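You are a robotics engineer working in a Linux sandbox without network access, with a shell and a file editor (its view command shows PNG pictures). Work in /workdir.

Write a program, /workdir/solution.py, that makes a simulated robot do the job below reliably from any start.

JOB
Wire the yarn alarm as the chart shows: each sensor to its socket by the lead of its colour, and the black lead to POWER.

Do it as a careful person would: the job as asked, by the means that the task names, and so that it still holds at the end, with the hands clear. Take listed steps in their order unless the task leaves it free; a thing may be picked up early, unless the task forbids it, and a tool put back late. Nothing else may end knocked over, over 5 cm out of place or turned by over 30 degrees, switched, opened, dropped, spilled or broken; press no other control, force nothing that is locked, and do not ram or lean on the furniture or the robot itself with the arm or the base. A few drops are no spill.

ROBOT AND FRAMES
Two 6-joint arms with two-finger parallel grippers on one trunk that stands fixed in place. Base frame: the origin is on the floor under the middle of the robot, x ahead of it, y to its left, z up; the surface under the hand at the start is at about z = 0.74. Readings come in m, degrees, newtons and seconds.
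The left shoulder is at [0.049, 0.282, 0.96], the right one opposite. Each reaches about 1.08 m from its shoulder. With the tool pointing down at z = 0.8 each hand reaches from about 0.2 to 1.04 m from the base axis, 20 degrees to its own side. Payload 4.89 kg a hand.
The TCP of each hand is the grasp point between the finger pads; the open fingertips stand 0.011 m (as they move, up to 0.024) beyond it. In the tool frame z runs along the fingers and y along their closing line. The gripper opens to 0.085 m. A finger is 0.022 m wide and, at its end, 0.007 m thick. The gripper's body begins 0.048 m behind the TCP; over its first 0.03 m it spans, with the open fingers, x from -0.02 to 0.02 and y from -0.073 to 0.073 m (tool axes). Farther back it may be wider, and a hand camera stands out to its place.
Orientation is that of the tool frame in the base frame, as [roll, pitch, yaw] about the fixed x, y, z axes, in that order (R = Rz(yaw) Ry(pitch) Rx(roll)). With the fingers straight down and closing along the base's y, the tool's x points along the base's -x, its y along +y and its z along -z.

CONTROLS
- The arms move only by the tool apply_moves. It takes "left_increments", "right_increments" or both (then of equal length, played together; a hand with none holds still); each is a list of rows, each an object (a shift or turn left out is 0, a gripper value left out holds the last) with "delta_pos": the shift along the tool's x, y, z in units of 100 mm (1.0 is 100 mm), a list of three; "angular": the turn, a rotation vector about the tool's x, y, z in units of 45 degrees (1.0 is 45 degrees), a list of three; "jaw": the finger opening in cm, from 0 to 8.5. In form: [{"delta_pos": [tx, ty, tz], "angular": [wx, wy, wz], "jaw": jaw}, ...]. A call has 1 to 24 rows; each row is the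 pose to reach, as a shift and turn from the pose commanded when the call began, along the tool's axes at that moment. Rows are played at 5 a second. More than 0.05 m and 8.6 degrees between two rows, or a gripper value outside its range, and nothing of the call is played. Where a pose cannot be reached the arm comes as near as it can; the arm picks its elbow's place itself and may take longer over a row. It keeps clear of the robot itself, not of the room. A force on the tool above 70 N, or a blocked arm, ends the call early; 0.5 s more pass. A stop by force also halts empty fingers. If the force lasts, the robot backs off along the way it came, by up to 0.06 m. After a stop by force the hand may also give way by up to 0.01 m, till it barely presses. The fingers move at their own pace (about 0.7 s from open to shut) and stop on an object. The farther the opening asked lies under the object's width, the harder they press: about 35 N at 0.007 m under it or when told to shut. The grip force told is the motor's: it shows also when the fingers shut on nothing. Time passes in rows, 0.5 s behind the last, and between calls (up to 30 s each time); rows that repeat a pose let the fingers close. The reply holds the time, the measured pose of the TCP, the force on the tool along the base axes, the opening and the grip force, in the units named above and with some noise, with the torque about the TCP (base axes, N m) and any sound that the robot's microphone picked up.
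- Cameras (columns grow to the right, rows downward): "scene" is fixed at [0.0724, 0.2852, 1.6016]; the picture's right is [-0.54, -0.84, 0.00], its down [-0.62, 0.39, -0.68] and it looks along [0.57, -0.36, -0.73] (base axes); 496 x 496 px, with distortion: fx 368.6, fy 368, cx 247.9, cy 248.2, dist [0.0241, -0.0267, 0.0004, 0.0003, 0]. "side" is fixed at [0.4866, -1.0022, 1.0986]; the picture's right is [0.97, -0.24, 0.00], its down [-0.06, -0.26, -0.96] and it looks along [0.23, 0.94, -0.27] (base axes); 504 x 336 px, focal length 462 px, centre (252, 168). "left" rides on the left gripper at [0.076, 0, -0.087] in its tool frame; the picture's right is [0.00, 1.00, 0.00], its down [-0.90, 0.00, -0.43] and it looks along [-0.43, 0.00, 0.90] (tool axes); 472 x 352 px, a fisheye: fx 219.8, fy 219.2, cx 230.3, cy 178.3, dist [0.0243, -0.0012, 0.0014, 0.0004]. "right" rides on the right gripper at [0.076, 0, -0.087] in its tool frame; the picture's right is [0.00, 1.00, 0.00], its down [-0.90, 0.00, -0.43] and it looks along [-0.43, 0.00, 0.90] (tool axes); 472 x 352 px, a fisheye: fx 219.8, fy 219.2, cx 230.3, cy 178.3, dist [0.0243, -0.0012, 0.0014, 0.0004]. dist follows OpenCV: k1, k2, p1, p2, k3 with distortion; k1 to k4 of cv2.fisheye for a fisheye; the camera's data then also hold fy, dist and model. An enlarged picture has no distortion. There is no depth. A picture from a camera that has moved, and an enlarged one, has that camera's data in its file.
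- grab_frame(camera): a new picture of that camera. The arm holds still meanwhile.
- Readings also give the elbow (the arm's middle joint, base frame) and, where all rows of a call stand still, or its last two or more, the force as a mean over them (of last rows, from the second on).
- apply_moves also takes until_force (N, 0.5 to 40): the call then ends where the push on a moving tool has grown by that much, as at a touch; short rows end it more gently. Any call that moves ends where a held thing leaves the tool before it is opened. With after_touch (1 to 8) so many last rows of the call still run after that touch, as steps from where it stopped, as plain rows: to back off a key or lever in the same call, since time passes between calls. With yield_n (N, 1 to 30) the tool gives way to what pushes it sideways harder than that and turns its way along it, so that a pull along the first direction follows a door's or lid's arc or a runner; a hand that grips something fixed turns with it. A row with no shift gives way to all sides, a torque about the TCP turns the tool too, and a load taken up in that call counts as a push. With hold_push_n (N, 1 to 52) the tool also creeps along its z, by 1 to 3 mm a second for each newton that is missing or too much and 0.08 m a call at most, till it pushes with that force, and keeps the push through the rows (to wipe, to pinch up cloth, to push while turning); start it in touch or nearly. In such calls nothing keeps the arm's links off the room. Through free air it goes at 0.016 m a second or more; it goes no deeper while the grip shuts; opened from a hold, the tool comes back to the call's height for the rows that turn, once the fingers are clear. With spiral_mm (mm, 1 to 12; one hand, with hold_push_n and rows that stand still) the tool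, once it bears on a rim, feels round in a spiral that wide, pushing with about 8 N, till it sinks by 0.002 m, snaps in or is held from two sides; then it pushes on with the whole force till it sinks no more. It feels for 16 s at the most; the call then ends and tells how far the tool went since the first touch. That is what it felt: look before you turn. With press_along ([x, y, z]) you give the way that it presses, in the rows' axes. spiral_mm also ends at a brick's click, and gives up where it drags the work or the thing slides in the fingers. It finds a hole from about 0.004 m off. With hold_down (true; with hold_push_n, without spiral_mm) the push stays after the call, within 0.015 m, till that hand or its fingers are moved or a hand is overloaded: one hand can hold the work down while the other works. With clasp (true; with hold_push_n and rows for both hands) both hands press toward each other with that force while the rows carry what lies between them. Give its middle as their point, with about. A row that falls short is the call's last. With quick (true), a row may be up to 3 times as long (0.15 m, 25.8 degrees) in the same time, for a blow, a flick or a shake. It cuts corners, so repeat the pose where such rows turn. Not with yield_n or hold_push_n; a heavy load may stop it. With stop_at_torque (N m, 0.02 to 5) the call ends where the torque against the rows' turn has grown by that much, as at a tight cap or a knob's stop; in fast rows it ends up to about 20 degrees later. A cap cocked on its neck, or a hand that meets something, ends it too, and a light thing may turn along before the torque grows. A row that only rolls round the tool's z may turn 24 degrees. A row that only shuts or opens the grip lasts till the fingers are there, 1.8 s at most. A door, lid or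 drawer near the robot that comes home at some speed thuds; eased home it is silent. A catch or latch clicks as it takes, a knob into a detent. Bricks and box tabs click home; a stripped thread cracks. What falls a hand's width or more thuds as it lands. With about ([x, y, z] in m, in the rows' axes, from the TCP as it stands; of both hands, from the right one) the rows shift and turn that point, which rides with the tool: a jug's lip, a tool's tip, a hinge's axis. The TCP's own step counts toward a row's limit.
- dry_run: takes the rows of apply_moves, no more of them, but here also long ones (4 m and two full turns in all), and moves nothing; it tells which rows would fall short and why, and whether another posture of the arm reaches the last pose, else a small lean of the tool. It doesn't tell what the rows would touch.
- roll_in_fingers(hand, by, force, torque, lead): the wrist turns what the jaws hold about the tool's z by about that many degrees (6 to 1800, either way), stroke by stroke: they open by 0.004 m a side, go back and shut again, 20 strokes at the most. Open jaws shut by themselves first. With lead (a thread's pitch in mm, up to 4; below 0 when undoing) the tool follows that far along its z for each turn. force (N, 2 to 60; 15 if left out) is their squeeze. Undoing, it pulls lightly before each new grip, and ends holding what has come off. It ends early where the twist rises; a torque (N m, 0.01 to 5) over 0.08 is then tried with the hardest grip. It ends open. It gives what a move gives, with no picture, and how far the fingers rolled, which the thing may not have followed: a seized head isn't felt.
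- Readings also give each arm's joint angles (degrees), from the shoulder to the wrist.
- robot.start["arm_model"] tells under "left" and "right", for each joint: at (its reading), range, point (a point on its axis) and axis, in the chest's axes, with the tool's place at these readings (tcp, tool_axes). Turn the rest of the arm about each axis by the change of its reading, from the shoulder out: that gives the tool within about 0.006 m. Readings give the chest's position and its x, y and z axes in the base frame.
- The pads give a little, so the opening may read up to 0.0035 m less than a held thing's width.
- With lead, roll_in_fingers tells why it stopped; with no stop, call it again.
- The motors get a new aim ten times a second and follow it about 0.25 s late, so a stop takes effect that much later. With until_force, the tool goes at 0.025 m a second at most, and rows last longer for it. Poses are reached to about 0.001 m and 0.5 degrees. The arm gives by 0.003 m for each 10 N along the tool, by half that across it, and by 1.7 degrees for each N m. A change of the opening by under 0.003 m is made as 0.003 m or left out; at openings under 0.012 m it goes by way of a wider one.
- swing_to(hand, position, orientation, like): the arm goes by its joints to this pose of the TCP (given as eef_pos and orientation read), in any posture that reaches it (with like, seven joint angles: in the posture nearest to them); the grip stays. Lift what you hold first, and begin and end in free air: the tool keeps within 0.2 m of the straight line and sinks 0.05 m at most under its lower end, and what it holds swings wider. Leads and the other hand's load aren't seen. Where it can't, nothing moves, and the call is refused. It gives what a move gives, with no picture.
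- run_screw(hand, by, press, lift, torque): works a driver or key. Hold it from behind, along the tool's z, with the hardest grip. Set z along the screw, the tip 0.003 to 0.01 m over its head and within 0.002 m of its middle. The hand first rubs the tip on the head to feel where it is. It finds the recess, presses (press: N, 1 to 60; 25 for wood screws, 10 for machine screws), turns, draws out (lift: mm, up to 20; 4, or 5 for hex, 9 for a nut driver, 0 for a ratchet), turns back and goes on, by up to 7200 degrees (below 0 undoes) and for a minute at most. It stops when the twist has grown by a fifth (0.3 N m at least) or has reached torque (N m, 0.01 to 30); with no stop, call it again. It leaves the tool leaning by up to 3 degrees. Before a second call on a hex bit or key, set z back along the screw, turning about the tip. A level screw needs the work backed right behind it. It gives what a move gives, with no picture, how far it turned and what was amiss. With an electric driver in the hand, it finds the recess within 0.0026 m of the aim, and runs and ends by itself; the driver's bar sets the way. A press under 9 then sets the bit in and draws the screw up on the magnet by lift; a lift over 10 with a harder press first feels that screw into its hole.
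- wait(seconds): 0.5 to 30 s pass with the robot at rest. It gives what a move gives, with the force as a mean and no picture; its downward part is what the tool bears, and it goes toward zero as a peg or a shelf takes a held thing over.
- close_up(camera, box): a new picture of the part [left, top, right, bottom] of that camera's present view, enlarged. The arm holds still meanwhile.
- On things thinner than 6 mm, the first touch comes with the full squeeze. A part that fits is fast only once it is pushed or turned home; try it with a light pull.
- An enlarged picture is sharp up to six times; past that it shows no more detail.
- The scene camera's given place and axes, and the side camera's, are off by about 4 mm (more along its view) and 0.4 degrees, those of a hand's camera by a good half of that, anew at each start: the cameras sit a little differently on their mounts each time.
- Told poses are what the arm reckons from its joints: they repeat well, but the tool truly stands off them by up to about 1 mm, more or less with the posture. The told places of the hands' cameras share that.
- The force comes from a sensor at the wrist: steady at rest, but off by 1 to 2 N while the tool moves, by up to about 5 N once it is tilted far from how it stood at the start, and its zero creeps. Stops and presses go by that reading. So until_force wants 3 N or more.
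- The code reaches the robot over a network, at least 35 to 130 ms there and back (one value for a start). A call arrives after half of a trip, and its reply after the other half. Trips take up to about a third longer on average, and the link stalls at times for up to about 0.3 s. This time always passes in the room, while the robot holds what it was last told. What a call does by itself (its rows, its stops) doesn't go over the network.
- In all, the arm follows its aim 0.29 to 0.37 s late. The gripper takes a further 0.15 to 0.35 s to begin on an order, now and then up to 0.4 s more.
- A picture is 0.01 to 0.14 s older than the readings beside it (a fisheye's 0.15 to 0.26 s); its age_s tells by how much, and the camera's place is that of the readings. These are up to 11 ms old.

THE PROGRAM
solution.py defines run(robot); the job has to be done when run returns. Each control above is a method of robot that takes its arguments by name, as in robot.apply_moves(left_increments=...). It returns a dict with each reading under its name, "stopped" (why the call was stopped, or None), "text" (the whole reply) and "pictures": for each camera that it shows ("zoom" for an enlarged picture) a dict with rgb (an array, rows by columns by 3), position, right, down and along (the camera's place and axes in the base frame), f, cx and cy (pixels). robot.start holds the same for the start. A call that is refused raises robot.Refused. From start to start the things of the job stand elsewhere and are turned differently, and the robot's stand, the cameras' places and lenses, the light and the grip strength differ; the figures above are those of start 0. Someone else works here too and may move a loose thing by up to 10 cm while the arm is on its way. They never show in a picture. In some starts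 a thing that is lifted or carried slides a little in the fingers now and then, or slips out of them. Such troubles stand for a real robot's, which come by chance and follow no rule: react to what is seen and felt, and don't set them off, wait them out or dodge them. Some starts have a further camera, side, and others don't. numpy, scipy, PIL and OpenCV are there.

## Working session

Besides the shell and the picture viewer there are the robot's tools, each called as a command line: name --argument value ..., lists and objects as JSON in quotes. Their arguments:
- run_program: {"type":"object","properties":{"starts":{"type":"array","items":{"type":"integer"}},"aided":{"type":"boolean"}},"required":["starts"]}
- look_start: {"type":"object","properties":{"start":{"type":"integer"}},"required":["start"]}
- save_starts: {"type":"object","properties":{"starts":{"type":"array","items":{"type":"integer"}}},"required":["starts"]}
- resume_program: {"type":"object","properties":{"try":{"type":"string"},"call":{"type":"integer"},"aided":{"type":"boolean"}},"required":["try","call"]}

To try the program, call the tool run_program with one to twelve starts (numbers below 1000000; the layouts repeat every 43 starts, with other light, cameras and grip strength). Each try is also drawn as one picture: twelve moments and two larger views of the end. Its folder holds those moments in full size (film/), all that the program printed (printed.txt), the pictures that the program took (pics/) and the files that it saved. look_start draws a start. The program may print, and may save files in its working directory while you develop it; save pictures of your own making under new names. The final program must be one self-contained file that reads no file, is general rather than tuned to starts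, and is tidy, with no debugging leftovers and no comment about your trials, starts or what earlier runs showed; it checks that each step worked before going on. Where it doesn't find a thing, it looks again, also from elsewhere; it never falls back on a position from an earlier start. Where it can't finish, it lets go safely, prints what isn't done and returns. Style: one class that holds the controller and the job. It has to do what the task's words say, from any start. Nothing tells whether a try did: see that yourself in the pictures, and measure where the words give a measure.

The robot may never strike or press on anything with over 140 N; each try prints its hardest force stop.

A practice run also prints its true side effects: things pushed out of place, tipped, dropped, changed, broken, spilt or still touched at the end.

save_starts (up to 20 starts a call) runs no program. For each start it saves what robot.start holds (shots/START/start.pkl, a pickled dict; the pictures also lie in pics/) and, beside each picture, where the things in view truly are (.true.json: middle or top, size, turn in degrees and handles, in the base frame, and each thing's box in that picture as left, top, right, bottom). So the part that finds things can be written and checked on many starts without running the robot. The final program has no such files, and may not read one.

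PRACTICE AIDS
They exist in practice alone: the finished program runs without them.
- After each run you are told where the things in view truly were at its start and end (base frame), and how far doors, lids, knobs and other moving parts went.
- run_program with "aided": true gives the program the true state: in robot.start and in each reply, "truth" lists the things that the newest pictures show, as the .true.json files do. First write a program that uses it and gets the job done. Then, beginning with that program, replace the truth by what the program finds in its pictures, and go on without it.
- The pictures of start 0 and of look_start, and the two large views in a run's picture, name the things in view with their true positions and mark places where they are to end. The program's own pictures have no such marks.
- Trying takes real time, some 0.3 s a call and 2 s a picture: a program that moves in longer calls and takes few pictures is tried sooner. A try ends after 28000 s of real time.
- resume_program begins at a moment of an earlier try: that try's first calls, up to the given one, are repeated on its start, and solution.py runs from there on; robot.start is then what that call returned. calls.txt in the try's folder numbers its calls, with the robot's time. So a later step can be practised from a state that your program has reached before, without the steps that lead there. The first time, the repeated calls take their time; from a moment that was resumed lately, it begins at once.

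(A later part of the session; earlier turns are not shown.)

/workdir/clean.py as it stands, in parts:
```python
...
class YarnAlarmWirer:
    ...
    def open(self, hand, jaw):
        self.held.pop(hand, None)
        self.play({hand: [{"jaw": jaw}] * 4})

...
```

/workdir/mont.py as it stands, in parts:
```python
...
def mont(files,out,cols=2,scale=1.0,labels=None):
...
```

run_program --starts '[40,41,42,202,166,43,46,97,98,99,103,106]' --aided false

```text
start 40: the program ran to its end; ended at 952 s after 543 calls; force stops 0; side effects: none; picture: runs/030_start40/film.png
truly, at the start (base frame, m): red lead middle [0.68, -0.384, 0.743]; red plug middle [0.687, -0.275, 0.746], turned 159.0 degrees; red plug middle [0.733, -0.288, 0.746], turned 7.0 degrees; yellow lead middle [0.92, 0.327, 0.743]; yellow plug middle [0.869, 0.23, 0.746], turned 152.0 degrees; yellow plug middle [0.915, 0.218, 0.746], turned 158.0 degrees; blue lead middle [0.709, 0.278, 0.743]; blue plug middle [0.679, 0.175, 0.746], turned 173.0 degrees; blue plug middle [0.726, 0.169, 0.746], turned 14.0 degrees; green lead middle [0.714, 0.354, 0.745]; green plug middle [0.703, 0.244, 0.746], turned 3.0 degrees; green plug middle [0.74, 0.252, 0.747], turned -11.0 degrees; orange lead middle [0.82, -0.432, 0.743]; orange plug middle [0.779, -0.33, 0.746], turned -177.0 degrees; orange plug middle [0.827, -0.322, 0.746], turned 169.0 degrees; power lead middle [0.906, -0.42, 0.742]
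truly, at the end (base frame, m): red lead middle [0.801, 0.014, 0.833]; red plug middle [0.729, 0.016, 0.791], turned 125.0 degrees; red plug middle [0.841, 0.086, 0.801], turned 7.0 degrees; yellow lead middle [0.804, 0.08, 0.828]; yellow plug middle [0.729, 0.06, 0.791], turned 168.0 degrees; yellow plug middle [0.841, 0.018, 0.801], turned 91.0 degrees; blue lead middle [0.786, -0.003, 0.847]; blue plug middle [0.729, -0.072, 0.791], turned 167.0 degrees; blue plug middle [0.841, -0.05, 0.801], turned 44.0 degrees; green lead middle [0.782, -0.075, 0.831]; green plug middle [0.729, -0.116, 0.791], turned 54.0 degrees; green plug middle [0.841, -0.118, 0.801], turned 179.0 degrees; orange lead middle [0.824, -0.095, 0.838]; orange plug middle [0.841, -0.186, 0.801], turned 4.0 degrees; orange plug middle [0.729, -0.028, 0.791], turned 142.0 degrees; power lead middle [0.823, -0.271, 0.782]
All leads are plugged in.

start 41: the program ran to its end; ended at 956 s after 544 calls; force stops 0; side effects: none; picture: runs/030_start41/film.png
truly, at the start (base frame, m): red lead middle [0.684, -0.329, 0.743]; red plug middle [0.637, -0.23, 0.746], turned -172.0 degrees; red plug middle [0.683, -0.22, 0.746], turned 33.0 degrees; yellow lead middle [0.825, 0.325, 0.743]; yellow plug middle [0.833, 0.216, 0.746], turned -175.0 degrees; yellow plug middle [0.879, 0.23, 0.746], turned -179.0 degrees; blue lead middle [0.623, 0.317, 0.743]; blue plug middle [0.613, 0.208, 0.746], turned 180.0 degrees; blue plug middle [0.661, 0.215, 0.746], turned 15.0 degrees; green lead middle [0.788, 0.384, 0.744]; green plug middle [0.735, 0.287, 0.746], turned 164.0 degrees; green plug middle [0.782, 0.275, 0.747], turned 168.0 degrees; orange lead middle [0.767,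 -0.387, 0.743]; orange plug middle [0.71, -0.293, 0.746], turned -168.0 degrees; orange plug middle [0.756, -0.278, 0.746], turned 179.0 degrees; power lead middle [0.854, -0.374, 0.742]
truly, at the end (base frame, m): red lead middle [0.751, 0.064, 0.83]; red plug middle [0.679, 0.066, 0.791], turned 123.0 degrees; red plug middle [0.791, 0.136, 0.801], turned -1.0 degrees; yellow lead middle [0.745, 0.089, 0.896]; yellow plug middle [0.791, 0.068, 0.801], turned 98.0 degrees; yellow plug middle [0.679, 0.11, 0.791], turned 171.0 degrees; blue lead middle [0.736, 0.046, 0.847]; blue plug middle [0.679, -0.022, 0.791], turned 167.0 degrees; blue plug middle [0.791, 0.0, 0.801], turned 42.0 degrees; green lead middle [0.732, -0.023, 0.835]; green plug middle [0.679, -0.066, 0.791], turned 62.0 degrees; green plug middle [0.791, -0.068, 0.801], turned 169.0 degrees; orange lead middle [0.772, -0.045, 0.84]; orange plug middle [0.791, -0.136, 0.801], turned 8.0 degrees; orange plug middle [0.679, 0.022, 0.791], turned 140.0 degrees; power lead middle [0.772, -0.22, 0.783]
All leads are plugged in.

start 42: the program ran to its end; ended at 985 s after 554 calls; force stops 0; side effects: none; picture: runs/030_start42/film.png
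truly, at the start (base frame, m): red lead middle [0.65, -0.399, 0.743]; red plug middle [0.638, -0.29, 0.746], turned 168.0 degrees; red plug middle [0.686, -0.296, 0.746], turned 16.0 degrees; yellow lead middle [0.896, 0.325, 0.743]; yellow plug middle [0.837, 0.233, 0.746], turned 147.0 degrees; yellow plug middle [0.882, 0.216, 0.746], turned 153.0 degrees; blue lead middle [0.689, 0.266, 0.743]; blue plug middle [0.627, 0.175, 0.746], turned 152.0 degrees; blue plug middle [0.671, 0.158, 0.746], turned -8.0 degrees; green lead middle [0.78, 0.311, 0.745]; green plug middle [0.76, 0.204, 0.746], turned 179.0 degrees; green plug middle [0.799, 0.212, 0.747], turned 10.0 degrees; orange lead middle [0.735, -0.426, 0.743]; orange plug middle [0.728, -0.317, 0.746], turned 165.0 degrees; orange plug middle [0.776, -0.324, 0.746], turned 151.0 degrees; power lead middle [0.832, -0.397, 0.742]
truly, at the end (base frame, m): red lead middle [0.748, 0.069, 0.801]; red plug middle [0.791, 0.086, 0.801], turned 3.0 degrees; red plug middle [0.679, 0.016, 0.791], turned 136.0 degrees; yellow lead middle [0.749, 0.081, 0.822]; yellow plug middle [0.679, 0.059, 0.791], turned 165.0 degrees; yellow plug middle [0.791, 0.018, 0.801], turned 94.0 degrees; blue lead middle [0.736, -0.004, 0.825]; blue plug middle [0.679, -0.072, 0.791], turned 173.0 degrees; blue plug middle [0.791, -0.05, 0.801], turned 42.0 degrees; green lead middle [0.746, -0.127, 0.803]; green plug middle [0.679, -0.116, 0.791], turned -73.0 degrees; green plug middle [0.791, -0.118, 0.801], turned -18.0 degrees; orange lead middle [0.772, -0.095, 0.828]; orange plug middle [0.791, -0.186, 0.801], turned 3.0 degrees; orange plug middle [0.679, -0.028, 0.791], turned 150.0 degrees; power lead middle [0.773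, -0.269, 0.781]
All leads are plugged in.

start 202: the program ran to its end; ended at 965 s after 555 calls; force stops 0; side effects: none; picture: runs/030_start202/film.png
truly, at the start (base frame, m): red lead middle [0.754, -0.256, 0.743]; red plug middle [0.729, -0.149, 0.746], turned 176.0 degrees; red plug middle [0.777, -0.149, 0.746], turned 21.0 degrees; yellow lead middle [1.032, 0.36, 0.743]; yellow plug middle [0.952, 0.284, 0.746], turned 133.0 degrees; yellow plug middle [0.992, 0.257, 0.746], turned 139.0 degrees; blue lead middle [0.731, 0.457, 0.743]; blue plug middle [0.721, 0.348, 0.746], turned 179.0 degrees; blue plug middle [0.768, 0.354, 0.746], turned 15.0 degrees; green lead middle [0.843, 0.506, 0.743]; green plug middle [0.845, 0.396, 0.746], turned 18.0 degrees; green plug middle [0.891, 0.408, 0.746], turned 174.0 degrees; orange lead middle [0.831, -0.314, 0.743]; orange plug middle [0.825, -0.205, 0.746], turned 164.0 degrees; orange plug middle [0.872, -0.212, 0.746], turned 151.0 degrees; power lead middle [0.925, -0.248, 0.742]
truly, at the end (base frame, m): red lead middle [0.847, 0.203, 0.895]; red plug middle [0.891, 0.236, 0.801], turned 119.0 degrees; red plug middle [0.779, 0.166, 0.791], turned 10.0 degrees; yellow lead middle [0.843, 0.183, 0.896]; yellow plug middle [0.891, 0.168, 0.801], turned 91.0 degrees; yellow plug middle [0.779, 0.21, 0.791], turned 179.0 degrees; blue lead middle [0.837, 0.146, 0.838]; blue plug middle [0.779, 0.078, 0.791], turned 171.0 degrees; blue plug middle [0.891, 0.1, 0.801], turned 40.0 degrees; green lead middle [0.832, 0.074, 0.83]; green plug middle [0.779, 0.034, 0.791], turned 52.0 degrees; green plug middle [0.891, 0.032, 0.801], turned 179.0 degrees; orange lead middle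 [0.872, 0.054, 0.837]; orange plug middle [0.891, -0.036, 0.801], turned 10.0 degrees; orange plug middle [0.779, 0.122, 0.791], turned 139.0 degrees; power lead middle [0.874, -0.119, 0.782]
All leads are plugged in.

start 166: the program ran to its end; ended at 1028 s after 580 calls; force stops 0; side effects: none; picture: runs/030_start166/film.png
truly, at the start (base frame, m): red lead middle [0.716, -0.324, 0.743]; red plug middle [0.724, -0.215, 0.746], turned 158.0 degrees; red plug middle [0.77, -0.229, 0.746], turned 6.0 degrees; yellow lead middle [0.987, 0.372, 0.743]; yellow plug middle [0.95, 0.275, 0.746], turned 162.0 degrees; yellow plug middle [0.995, 0.258, 0.746], turned 161.0 degrees; blue lead middle [0.744, 0.319, 0.743]; blue plug middle [0.738, 0.21, 0.746], turned -178.0 degrees; blue plug middle [0.786, 0.218, 0.746], turned 17.0 degrees; green lead middle [0.896, 0.381, 0.743]; green plug middle [0.842, 0.286, 0.746], turned -17.0 degrees; green plug middle [0.886, 0.273, 0.746], turned 108.0 degrees; orange lead middle [0.874, -0.396, 0.743]; orange plug middle [0.839, -0.292, 0.746], turned -180.0 degrees; orange plug middle [0.886, -0.287, 0.746], turned 167.0 degrees; power lead middle [0.974, -0.379, 0.742]
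truly, at the end (base frame, m): red lead middle [0.849, 0.063, 0.832]; red plug middle [0.779, 0.066, 0.791], turned 122.0 degrees; red plug middle [0.891, 0.136, 0.801], turned 6.0 degrees; yellow lead middle [0.853, 0.129, 0.828]; yellow plug middle [0.779, 0.11, 0.791], turned 166.0 degrees; yellow plug middle [0.891, 0.068, 0.801], turned 95.0 degrees; blue lead middle [0.85, -0.04, 0.891]; blue plug middle [0.891, 0.0, 0.801], turned 50.0 degrees; blue plug middle [0.779, -0.022, 0.791], turned 172.0 degrees; green lead middle [0.848, -0.08, 0.807]; green plug middle [0.891, -0.068, 0.801], turned 173.0 degrees; green plug middle [0.779, -0.066, 0.791], turned 48.0 degrees; orange lead middle [0.872, -0.037, 0.844]; orange plug middle [0.891, -0.136, 0.801], turned 3.0 degrees; orange plug middle [0.779, 0.022, 0.791], turned 138.0 degrees; power lead middle [0.872, -0.221, 0.782]
All leads are plugged in.

start 43: the program ran to its end; ended at 891 s after 535 calls; force stops 0; side effects: none; picture: runs/030_start43/film.png
truly, at the start (base frame, m): red lead middle [0.678, -0.447, 0.743]; red plug middle [0.628, -0.349, 0.746], turned -171.0 degrees; red plug middle [0.674, -0.337, 0.746], turned 38.0 degrees; yellow lead middle [0.772, 0.394, 0.744]; yellow plug middle [0.746, 0.288, 0.747], turned -134.0 degrees; yellow plug middle [0.795, 0.286, 0.747], turned -20.0 degrees; blue lead middle [0.611, 0.335, 0.743]; blue plug middle [0.61, 0.226, 0.746], turned -174.0 degrees; blue plug middle [0.657, 0.236, 0.746], turned 20.0 degrees; green lead middle [0.784, 0.296, 0.743]; green plug middle [0.798, 0.187, 0.746], turned 26.0 degrees; green plug middle [0.843, 0.203, 0.746], turned 47.0 degrees; orange lead middle [0.752, -0.344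, 0.743]; orange plug middle [0.684, -0.258, 0.746], turned -161.0 degrees; orange plug middle [0.727, -0.238, 0.746], turned -174.0 degrees; power lead middle [0.842, -0.413, 0.742]
truly, at the end (base frame, m): red lead middle [0.75, 0.013, 0.831]; red plug middle [0.679, 0.016, 0.791], turned 120.0 degrees; red plug middle [0.791, 0.086, 0.801], turned 2.0 degrees; yellow lead middle [0.753, 0.08, 0.828]; yellow plug middle [0.679, 0.06, 0.791], turned 169.0 degrees; yellow plug middle [0.791, 0.018, 0.801], turned 92.0 degrees; blue lead middle [0.751, -0.091, 0.89]; blue plug middle [0.791, -0.05, 0.801], turned 49.0 degrees; blue plug middle [0.679, -0.072, 0.791], turned 173.0 degrees; green lead middle [0.731, -0.075, 0.834]; green plug middle [0.679, -0.116, 0.791], turned 73.0 degrees; green plug middle [0.791, -0.118, 0.801], turned 160.0 degrees; orange lead middle [0.774, -0.088, 0.849]; orange plug middle [0.791, -0.186, 0.801], turned 10.0 degrees; orange plug middle [0.679, -0.028, 0.791], turned 136.0 degrees; power lead middle [0.774, -0.268, 0.784]
All leads are plugged in.

start 46: the program ran to its end; ended at 895 s after 524 calls; force stops 0; side effects: none; picture: runs/030_start46/film.png
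truly, at the start (base frame, m): red lead middle [0.687, -0.417, 0.743]; red plug middle [0.638, -0.32, 0.746], turned -171.0 degrees; red plug middle [0.685, -0.31, 0.746], turned 27.0 degrees; yellow lead middle [0.811, 0.207, 0.743]; yellow plug middle [0.822, 0.098, 0.746], turned -175.0 degrees; yellow plug middle [0.867, 0.113, 0.746], turned -169.0 degrees; blue lead middle [0.682, 0.218, 0.743]; blue plug middle [0.628, 0.124, 0.746], turned 8.0 degrees; blue plug middle [0.674, 0.107, 0.746], turned 3.0 degrees; green lead middle [0.707, 0.299, 0.744]; green plug middle [0.686, 0.19, 0.746], turned -4.0 degrees; green plug middle [0.737, 0.194, 0.746], turned 5.0 degrees; orange lead middle [0.712, -0.509, 0.743]; orange plug middle [0.704, -0.4, 0.746], turned 166.0 degrees; orange plug middle [0.751, -0.407, 0.746], turned 150.0 degrees; power lead middle [0.84, -0.473, 0.742]
truly, at the end (base frame, m): red lead middle [0.746, 0.02, 0.803]; red plug middle [0.791, 0.036, 0.801], turned 9.0 degrees; red plug middle [0.679, -0.034, 0.791], turned 126.0 degrees; yellow lead middle [0.746, -0.008, 0.895]; yellow plug middle [0.791, -0.032, 0.801], turned 102.0 degrees; yellow plug middle [0.679, 0.01, 0.791], turned 168.0 degrees; blue lead middle [0.751, -0.144, 0.889]; blue plug middle [0.791, -0.1, 0.801], turned 51.0 degrees; blue plug middle [0.679, -0.122, 0.791], turned 160.0 degrees; green lead middle [0.734, -0.125, 0.832]; green plug middle [0.679, -0.166, 0.791], turned 53.0 degrees; green plug middle [0.791, -0.168, 0.801], turned -180.0 degrees; orange lead middle [0.774, -0.137, 0.846]; orange plug middle [0.791, -0.236, 0.801], turned 4.0 degrees; orange plug middle [0.679, -0.078, 0.791], turned 145.0 degrees; power lead middle [0.773,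 -0.32, 0.783]
All leads are plugged in.

start 97: the program ran to its end; ended at 955 s after 559 calls; force stops 0; side effects: none; picture: runs/030_start97/film.png
truly, at the start (base frame, m): red lead middle [0.66, -0.321, 0.743]; red plug middle [0.623, -0.222, 0.746], turned 41.0 degrees; red plug middle [0.669, -0.209, 0.746], turned 107.0 degrees; yellow lead middle [0.842, 0.288, 0.743]; yellow plug middle [0.829, 0.18, 0.746], turned 173.0 degrees; yellow plug middle [0.877, 0.185, 0.746], turned 179.0 degrees; blue lead middle [0.647, 0.385, 0.743]; blue plug middle [0.614, 0.281, 0.746], turned 168.0 degrees; blue plug middle [0.662, 0.277, 0.746], turned 3.0 degrees; green lead middle [0.786, 0.392, 0.743]; green plug middle [0.734, 0.295, 0.746], turned -12.0 degrees; green plug middle [0.78, 0.282, 0.746], turned 147.0 degrees; orange lead middle [0.681, -0.383, 0.744]; orange plug middle [0.658, -0.275, 0.746], turned -180.0 degrees; orange plug middle [0.706, -0.277, 0.746], turned 178.0 degrees; power lead middle [0.86, -0.379, 0.742]
truly, at the end (base frame, m): red lead middle [0.75, 0.062, 0.836]; red plug middle [0.679, 0.066, 0.791], turned 121.0 degrees; red plug middle [0.791, 0.136, 0.801], turned 10.0 degrees; yellow lead middle [0.746, 0.09, 0.896]; yellow plug middle [0.791, 0.068, 0.801], turned 100.0 degrees; yellow plug middle [0.679, 0.11, 0.791], turned 170.0 degrees; blue lead middle [0.752, -0.041, 0.89]; blue plug middle [0.791, 0.0, 0.801], turned 47.0 degrees; blue plug middle [0.679, -0.022, 0.791], turned 176.0 degrees; green lead middle [0.751, -0.076, 0.805]; green plug middle [0.791, -0.068, 0.801], turned 173.0 degrees; green plug middle [0.679, -0.066, 0.791], turned 49.0 degrees; orange lead middle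 [0.739, -0.051, 0.879]; orange plug middle [0.679, 0.021, 0.791], turned 120.0 degrees; orange plug middle [0.791, -0.136, 0.801], turned 10.0 degrees; power lead middle [0.772, -0.221, 0.782]
All leads are plugged in.

start 98: the program ran to its end; ended at 931 s after 532 calls; force stops 0; side effects: none; picture: runs/030_start98/film.png
truly, at the start (base frame, m): red lead middle [0.674, -0.434, 0.743]; red plug middle [0.64, -0.322, 0.746], turned 27.0 degrees; red plug middle [0.693, -0.333, 0.746], turned 175.0 degrees; yellow lead middle [0.857, 0.311, 0.743]; yellow plug middle [0.814, 0.21, 0.746], turned 157.0 degrees; yellow plug middle [0.861, 0.201, 0.746], turned 163.0 degrees; blue lead middle [0.65, 0.28, 0.743]; blue plug middle [0.636, 0.172, 0.746], turned 178.0 degrees; blue plug middle [0.684, 0.176, 0.746], turned 13.0 degrees; green lead middle [0.728, 0.359, 0.743]; green plug middle [0.729, 0.249, 0.746], turned 18.0 degrees; green plug middle [0.776, 0.26, 0.746], turned 174.0 degrees; orange lead middle [0.758, -0.462, 0.743]; orange plug middle [0.734, -0.362, 0.746], turned 26.0 degrees; orange plug middle [0.781, -0.35, 0.746], turned 168.0 degrees; power lead middle [0.849, -0.42, 0.742]
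truly, at the end (base frame, m): red lead middle [0.744, 0.068, 0.8]; red plug middle [0.791, 0.086, 0.801], turned 16.0 degrees; red plug middle [0.679, 0.016, 0.791], turned 126.0 degrees; yellow lead middle [0.748, 0.082, 0.826]; yellow plug middle [0.679, 0.06, 0.791], turned 165.0 degrees; yellow plug middle [0.791, 0.018, 0.801], turned 92.0 degrees; blue lead middle [0.751, -0.091, 0.891]; blue plug middle [0.791, -0.05, 0.801], turned 52.0 degrees; blue plug middle [0.679, -0.072, 0.791], turned 170.0 degrees; green lead middle [0.734, -0.074, 0.832]; green plug middle [0.679, -0.116, 0.791], turned 64.0 degrees; green plug middle [0.791, -0.118, 0.801], turned 165.0 degrees; orange lead middle [0.773, -0.087, 0.847]; orange plug middle [0.791, -0.186, 0.801], turned 8.0 degrees; orange plug middle [0.679, -0.028, 0.791], turned 140.0 degrees; power lead middle [0.773, -0.27, 0.782]
All leads are plugged in.

start 99: the program ran to its end; ended at 1005 s after 576 calls; force stops 0; side effects: none; picture: runs/030_start99/film.png
truly, at the start (base frame, m): red lead middle [0.692, -0.383, 0.743]; red plug middle [0.634, -0.29, 0.746], turned -166.0 degrees; red plug middle [0.679, -0.274, 0.746], turned 39.0 degrees; yellow lead middle [0.899, 0.26, 0.743]; yellow plug middle [0.843, 0.166, 0.746], turned 149.0 degrees; yellow plug middle [0.889, 0.151, 0.746], turned 155.0 degrees; blue lead middle [0.658, 0.352, 0.743]; blue plug middle [0.615, 0.252, 0.746], turned 162.0 degrees; blue plug middle [0.662, 0.243, 0.746], turned -3.0 degrees; green lead middle [0.798, 0.35, 0.743]; green plug middle [0.738, 0.258, 0.746], turned -16.0 degrees; green plug middle [0.783, 0.242, 0.746], turned 140.0 degrees; orange lead middle [0.771, -0.349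, 0.743]; orange plug middle [0.742, -0.243, 0.746], turned 177.0 degrees; orange plug middle [0.789, -0.241, 0.746], turned 164.0 degrees; power lead middle [0.861, -0.375, 0.742]
truly, at the end (base frame, m): red lead middle [0.75, 0.063, 0.832]; red plug middle [0.679, 0.066, 0.791], turned 120.0 degrees; red plug middle [0.791, 0.136, 0.801], turned 4.0 degrees; yellow lead middle [0.754, 0.129, 0.828]; yellow plug middle [0.679, 0.11, 0.791], turned 171.0 degrees; yellow plug middle [0.791, 0.068, 0.801], turned 91.0 degrees; blue lead middle [0.735, 0.047, 0.846]; blue plug middle [0.679, -0.022, 0.791], turned 168.0 degrees; blue plug middle [0.791, 0.0, 0.801], turned 44.0 degrees; green lead middle [0.744, -0.086, 0.802]; green plug middle [0.791, -0.068, 0.801], turned 176.0 degrees; green plug middle [0.679, -0.066, 0.791], turned 50.0 degrees; orange lead middle [0.77, -0.046, 0.829]; orange plug middle [0.791, -0.136, 0.801], turned 9.0 degrees; orange plug middle [0.679, 0.022, 0.791], turned 137.0 degrees; power lead middle [0.772, -0.221, 0.782]
All leads are plugged in.

start 103: the program ran to its end; ended at 878 s after 534 calls; force stops 0; side effects: none; picture: runs/030_start103/film.png
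truly, at the start (base frame, m): red lead middle [0.732, -0.409, 0.743]; red plug middle [0.685, -0.31, 0.746], turned -179.0 degrees; red plug middle [0.733, -0.3, 0.746], turned 98.0 degrees; yellow lead middle [0.96, 0.319, 0.743]; yellow plug middle [0.94, 0.211, 0.746], turned 169.0 degrees; yellow plug middle [0.987, 0.213, 0.746], turned 175.0 degrees; blue lead middle [0.718, 0.273, 0.743]; blue plug middle [0.665, 0.178, 0.746], turned 156.0 degrees; blue plug middle [0.711, 0.164, 0.746], turned -9.0 degrees; green lead middle [0.796, 0.336, 0.743]; green plug middle [0.775, 0.229, 0.746], turned 6.0 degrees; green plug middle [0.822, 0.23, 0.746], turned 162.0 degrees; orange lead middle [0.809, -0.426, 0.745]; orange plug middle [0.806, -0.32, 0.746], turned 5.0 degrees; orange plug middle [0.845, -0.33, 0.747], turned 166.0 degrees; power lead middle [0.898, -0.415, 0.742]
truly, at the end (base frame, m): red lead middle [0.8, 0.012, 0.832]; red plug middle [0.729, 0.016, 0.791], turned 119.0 degrees; red plug middle [0.841, 0.086, 0.801], turned 13.0 degrees; yellow lead middle [0.803, 0.081, 0.828]; yellow plug middle [0.729, 0.06, 0.791], turned 169.0 degrees; yellow plug middle [0.841, 0.017, 0.801], turned 93.0 degrees; blue lead middle [0.79, -0.015, 0.873]; blue plug middle [0.729, -0.073, 0.791], turned 170.0 degrees; blue plug middle [0.841, -0.05, 0.801], turned 40.0 degrees; green lead middle [0.793, -0.136, 0.8]; green plug middle [0.841, -0.118, 0.801], turned 173.0 degrees; green plug middle [0.729, -0.116, 0.791], turned 47.0 degrees; orange lead middle [0.782, -0.105, 0.878]; orange plug middle [0.841, -0.186, 0.801], turned -174.0 degrees; orange plug middle [0.729, -0.028, 0.791], turned -46.0 degrees; power lead middle [0.823, -0.27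, 0.782]
All leads are plugged in.

start 106: the program ran to its end; ended at 923 s after 517 calls; force stops 0; side effects: none; picture: runs/030_start106/film.png
truly, at the start (base frame, m): red lead middle [0.583, -0.376, 0.74]; red plug middle [0.622, -0.273, 0.746], turned -34.0 degrees; red plug middle [0.662, -0.3, 0.746], turned -34.0 degrees; yellow lead middle [0.843, 0.313, 0.743]; yellow plug middle [0.832, 0.204, 0.746], turned 174.0 degrees; yellow plug middle [0.88, 0.21, 0.746], turned -180.0 degrees; blue lead middle [0.681, 0.335, 0.743]; blue plug middle [0.621, 0.244, 0.746], turned 147.0 degrees; blue plug middle [0.666, 0.227, 0.746], turned -10.0 degrees; green lead middle [0.73, 0.395, 0.744]; green plug middle [0.734, 0.287, 0.747], turned 7.0 degrees; green plug middle [0.781, 0.297, 0.746], turned 16.0 degrees; orange lead middle [0.782, -0.333, 0.743]; orange plug middle [0.714, -0.247, 0.746], turned -161.0 degrees; orange plug middle [0.757, -0.226, 0.746], turned -178.0 degrees; power lead middle [0.826, -0.35, 0.744]
truly, at the end (base frame, m): red lead middle [0.744, 0.118, 0.8]; red plug middle [0.791, 0.136, 0.801], turned 19.0 degrees; red plug middle [0.679, 0.066, 0.791], turned 121.0 degrees; yellow lead middle [0.745, 0.087, 0.896]; yellow plug middle [0.791, 0.068, 0.801], turned 100.0 degrees; yellow plug middle [0.679, 0.11, 0.791], turned 169.0 degrees; blue lead middle [0.734, 0.045, 0.825]; blue plug middle [0.679, -0.022, 0.791], turned 169.0 degrees; blue plug middle [0.791, 0.0, 0.801], turned 42.0 degrees; green lead middle [0.747, -0.088, 0.805]; green plug middle [0.791, -0.068, 0.801], turned 179.0 degrees; green plug middle [0.679, -0.066, 0.791], turned 43.0 degrees; orange lead middle [0.773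, -0.044, 0.827]; orange plug middle [0.791, -0.136, 0.801], turned 10.0 degrees; orange plug middle [0.679, 0.021, 0.791], turned 141.0 degrees; power lead middle [0.772, -0.22, 0.779]
All leads are plugged in.
```

View /workdir/runs/030_start40/film.png

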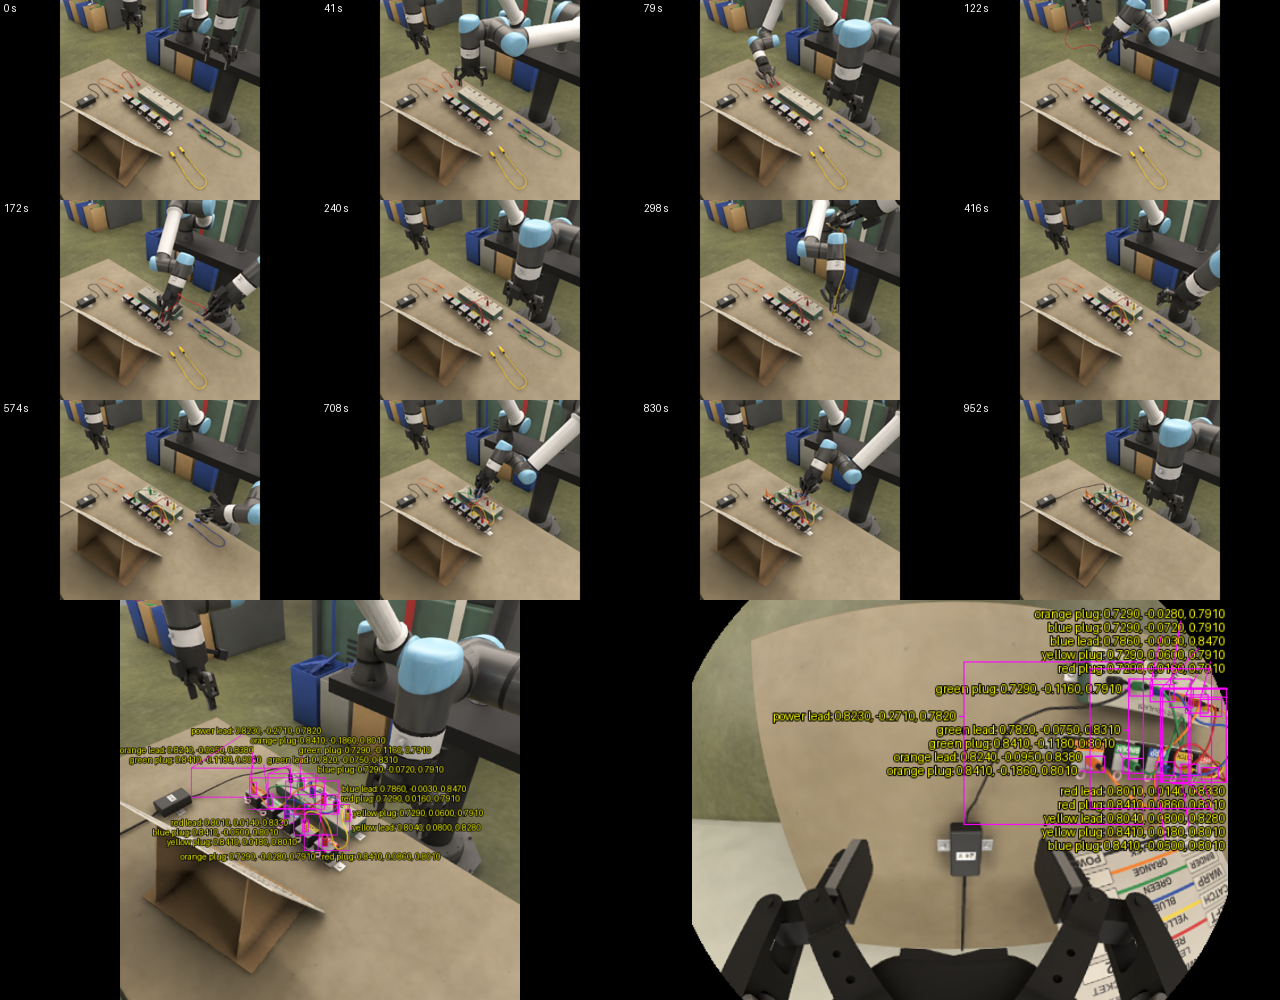

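```bash
cd /workdir && cp solution.py good_030.py; ls runs/030_start40 runs/030_start40/film; ls runs/030_start40/pics | tail -30; cat mont.py; for d in runs/030_*; do echo $d $(cat $d/printed.txt | tr '\n' '|'); done; tail -30 runs/030_start40/calls.txt | cut -c1-200
```

```text
runs/030_start40:
calls.txt
film
film.png
pics
printed.txt
solution.py

runs/030_start40/film:
00_0s.png
01_41s.png
02_79s.png
03_122s.png
04_172s.png
05_240s.png
06_298s.png
07_416s.png
08_574s.png
09_708s.png
10_830s.png
11_952s.png
548_zoom.json
548_zoom.png
553_zoom.json
553_zoom.png
554_zoom.json
554_zoom.png
568_zoom.json
568_zoom.png
575_zoom.json
575_zoom.png
576_zoom.json
576_zoom.png
577_zoom.json
577_zoom.png
578_zoom.json
578_zoom.png
579_zoom.json
579_zoom.png
580_zoom.json
580_zoom.png
581_zoom.json
581_zoom.png
582_zoom.json
582_zoom.png
583_zoom.json
583_zoom.png
584_zoom.json
584_zoom.png
585_zoom.json
585_zoom.png
import sys,cv2,numpy as np
def mont(files,out,cols=2,scale=1.0,labels=None):
    ims=[cv2.imread(f) if isinstance(f,str) else f for f in files]
    ims=[cv2.resize(i,None,fx=scale,fy=scale,interpolation=cv2.INTER_CUBIC if scale>1 else cv2.INTER_AREA) for i in ims]
    h=max(i.shape[0] for i in ims);w=max(i.shape[1] for i in ims)
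    rows=(len(ims)+cols-1)//cols
    M=np.zeros((rows*h,cols*w,3),np.uint8)
    for k,i in enumerate(ims):
        if labels: cv2.putText(i,str(labels[k]),(3,14),0,0.5,(0,255,255),1)
        M[k//cols*h:k//cols*h+i.shape[0],k%cols*w:k%cols*w+i.shape[1]]=i
    cv2.imwrite(out,M)
if __name__=='__main__':
    mont(sys.argv[4:],sys.argv[1],int(sys.argv[2]),float(sys.argv[3]),[f.split('/')[-1] if 'shots' not in f else f for f in sys.argv[4:]])
runs/030_start103 All leads are plugged in.|
runs/030_start106 All leads are plugged in.|
runs/030_start166 All leads are plugged in.|
runs/030_start202 All leads are plugged in.|
runs/030_start40 All leads are plugged in.|
runs/030_start41 All leads are plugged in.|
runs/030_start42 All leads are plugged in.|
runs/030_start43 All leads are plugged in.|
runs/030_start46 All leads are plugged in.|
runs/030_start97 All leads are plugged in.|
runs/030_start98 All leads are plugged in.|
runs/030_start99 All leads are plugged in.|
514 923.1 s apply_moves
515 925.5 s apply_moves
516 927.4 s apply_moves
517 928.5 s apply_moves
518 931.5 s apply_moves
519 933.5 s apply_moves
520 933.5 s close_up
521 933.6 s close_up
522 933.7 s close_up
523 933.8 s close_up
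524 933.9 s close_up
525 934.0 s close_up
526 934.0 s close_up
527 934.2 s close_up
528 934.3 s close_up
529 934.4 s close_up
530 934.5 s close_up
531 935.7 s apply_moves
532 937.0 s apply_moves
533 938.2 s apply_moves
534 941.1 s apply_moves
535 942.3 s apply_moves
536 943.5 s apply_moves
537 944.6 s apply_moves
538 945.8 s apply_moves
539 946.9 s apply_moves
540 948.1 s apply_moves
541 949.2 s apply_moves
542 950.4 s apply_moves
543 951.5 s apply_moves
```

```bash
cd /workdir && cat > blk.py <<'E'
import sys,glob,re,os
from mont import mont
run=sys.argv[1]
files=[];labels=[]
for d in sorted(glob.glob(f'runs/{run}_start*')):
    ns=sorted(int(os.path.basename(f).split('_')[0]) for f in glob.glob(d+'/pics/*_zoom.png'))
    k=max(i for i in range(len(ns)-10) if ns[i+10]-ns[i]==10 and (i==0 or ns[i-1]!=ns[i]-1))
    files.append(f'{d}/pics/{ns[k]:03d}_zoom.png');labels.append(d.split('start')[1])
import cv2
ims=[cv2.resize(cv2.imread(f),(320,320)) for f in files]
mont(ims,'v/blk.png',4,1.0,labels)
E
python3 blk.py 030
```

```text
(no output)
```

View /workdir/v/blk.png

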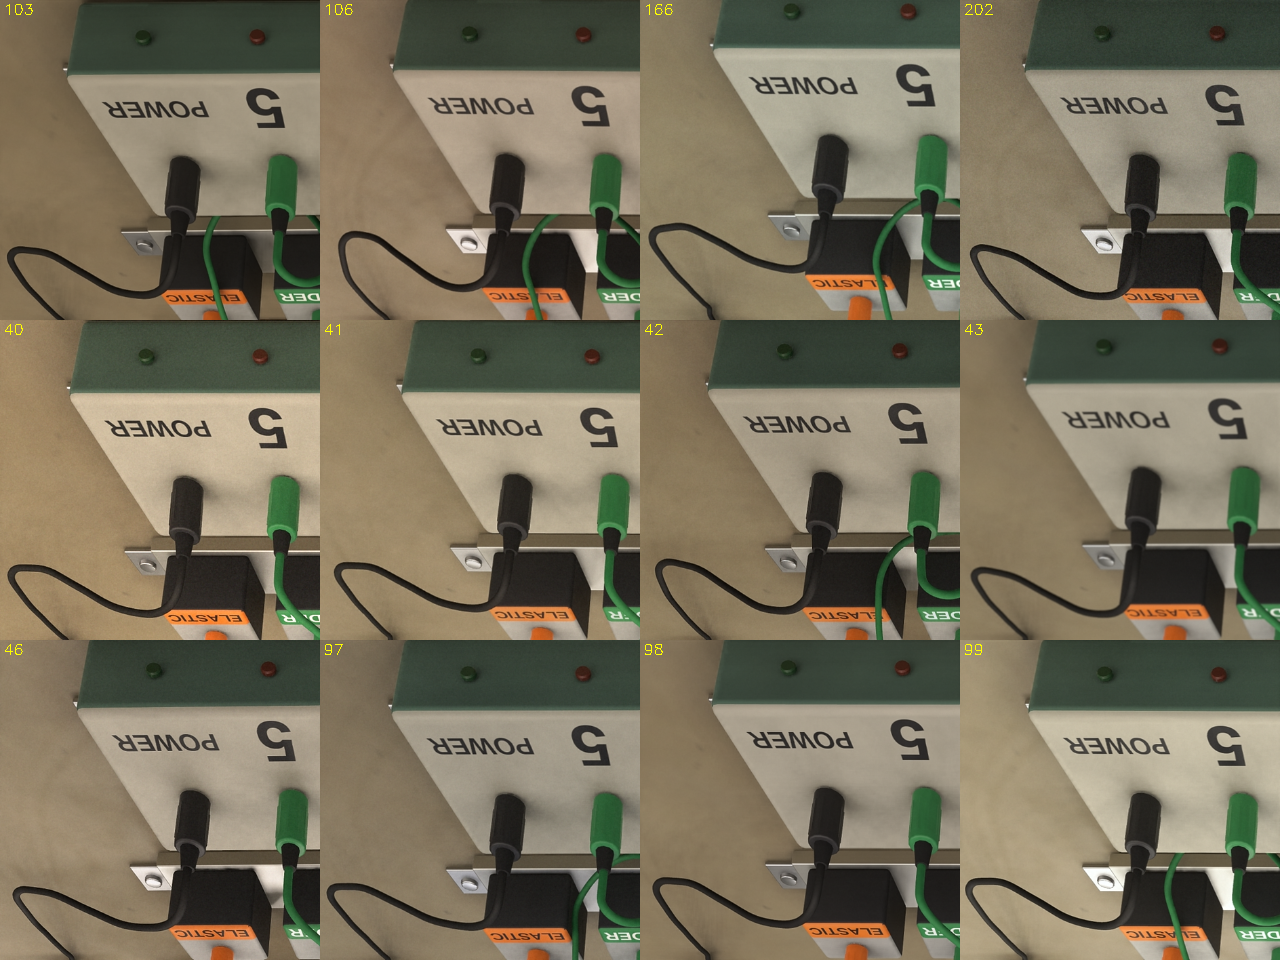

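```bash
cd /workdir && for s in 40 41 42; do ls runs/030_start$s/pics/*zoom.png | sort -V | sed -n 12p; done > /tmp/l; cat /tmp/l; python3 - <<'E'
import cv2
from mont import mont
fs=open('/tmp/l').read().split()
mont([cv2.rotate(cv2.resize(cv2.imread(f),(400,400)),cv2.ROTATE_180) for f in fs],'v/ch.png',3,1.0,['40','41','42'])
E
```

```text
runs/030_start40/pics/037_zoom.png
runs/030_start41/pics/037_zoom.png
runs/030_start42/pics/038_zoom.png
```

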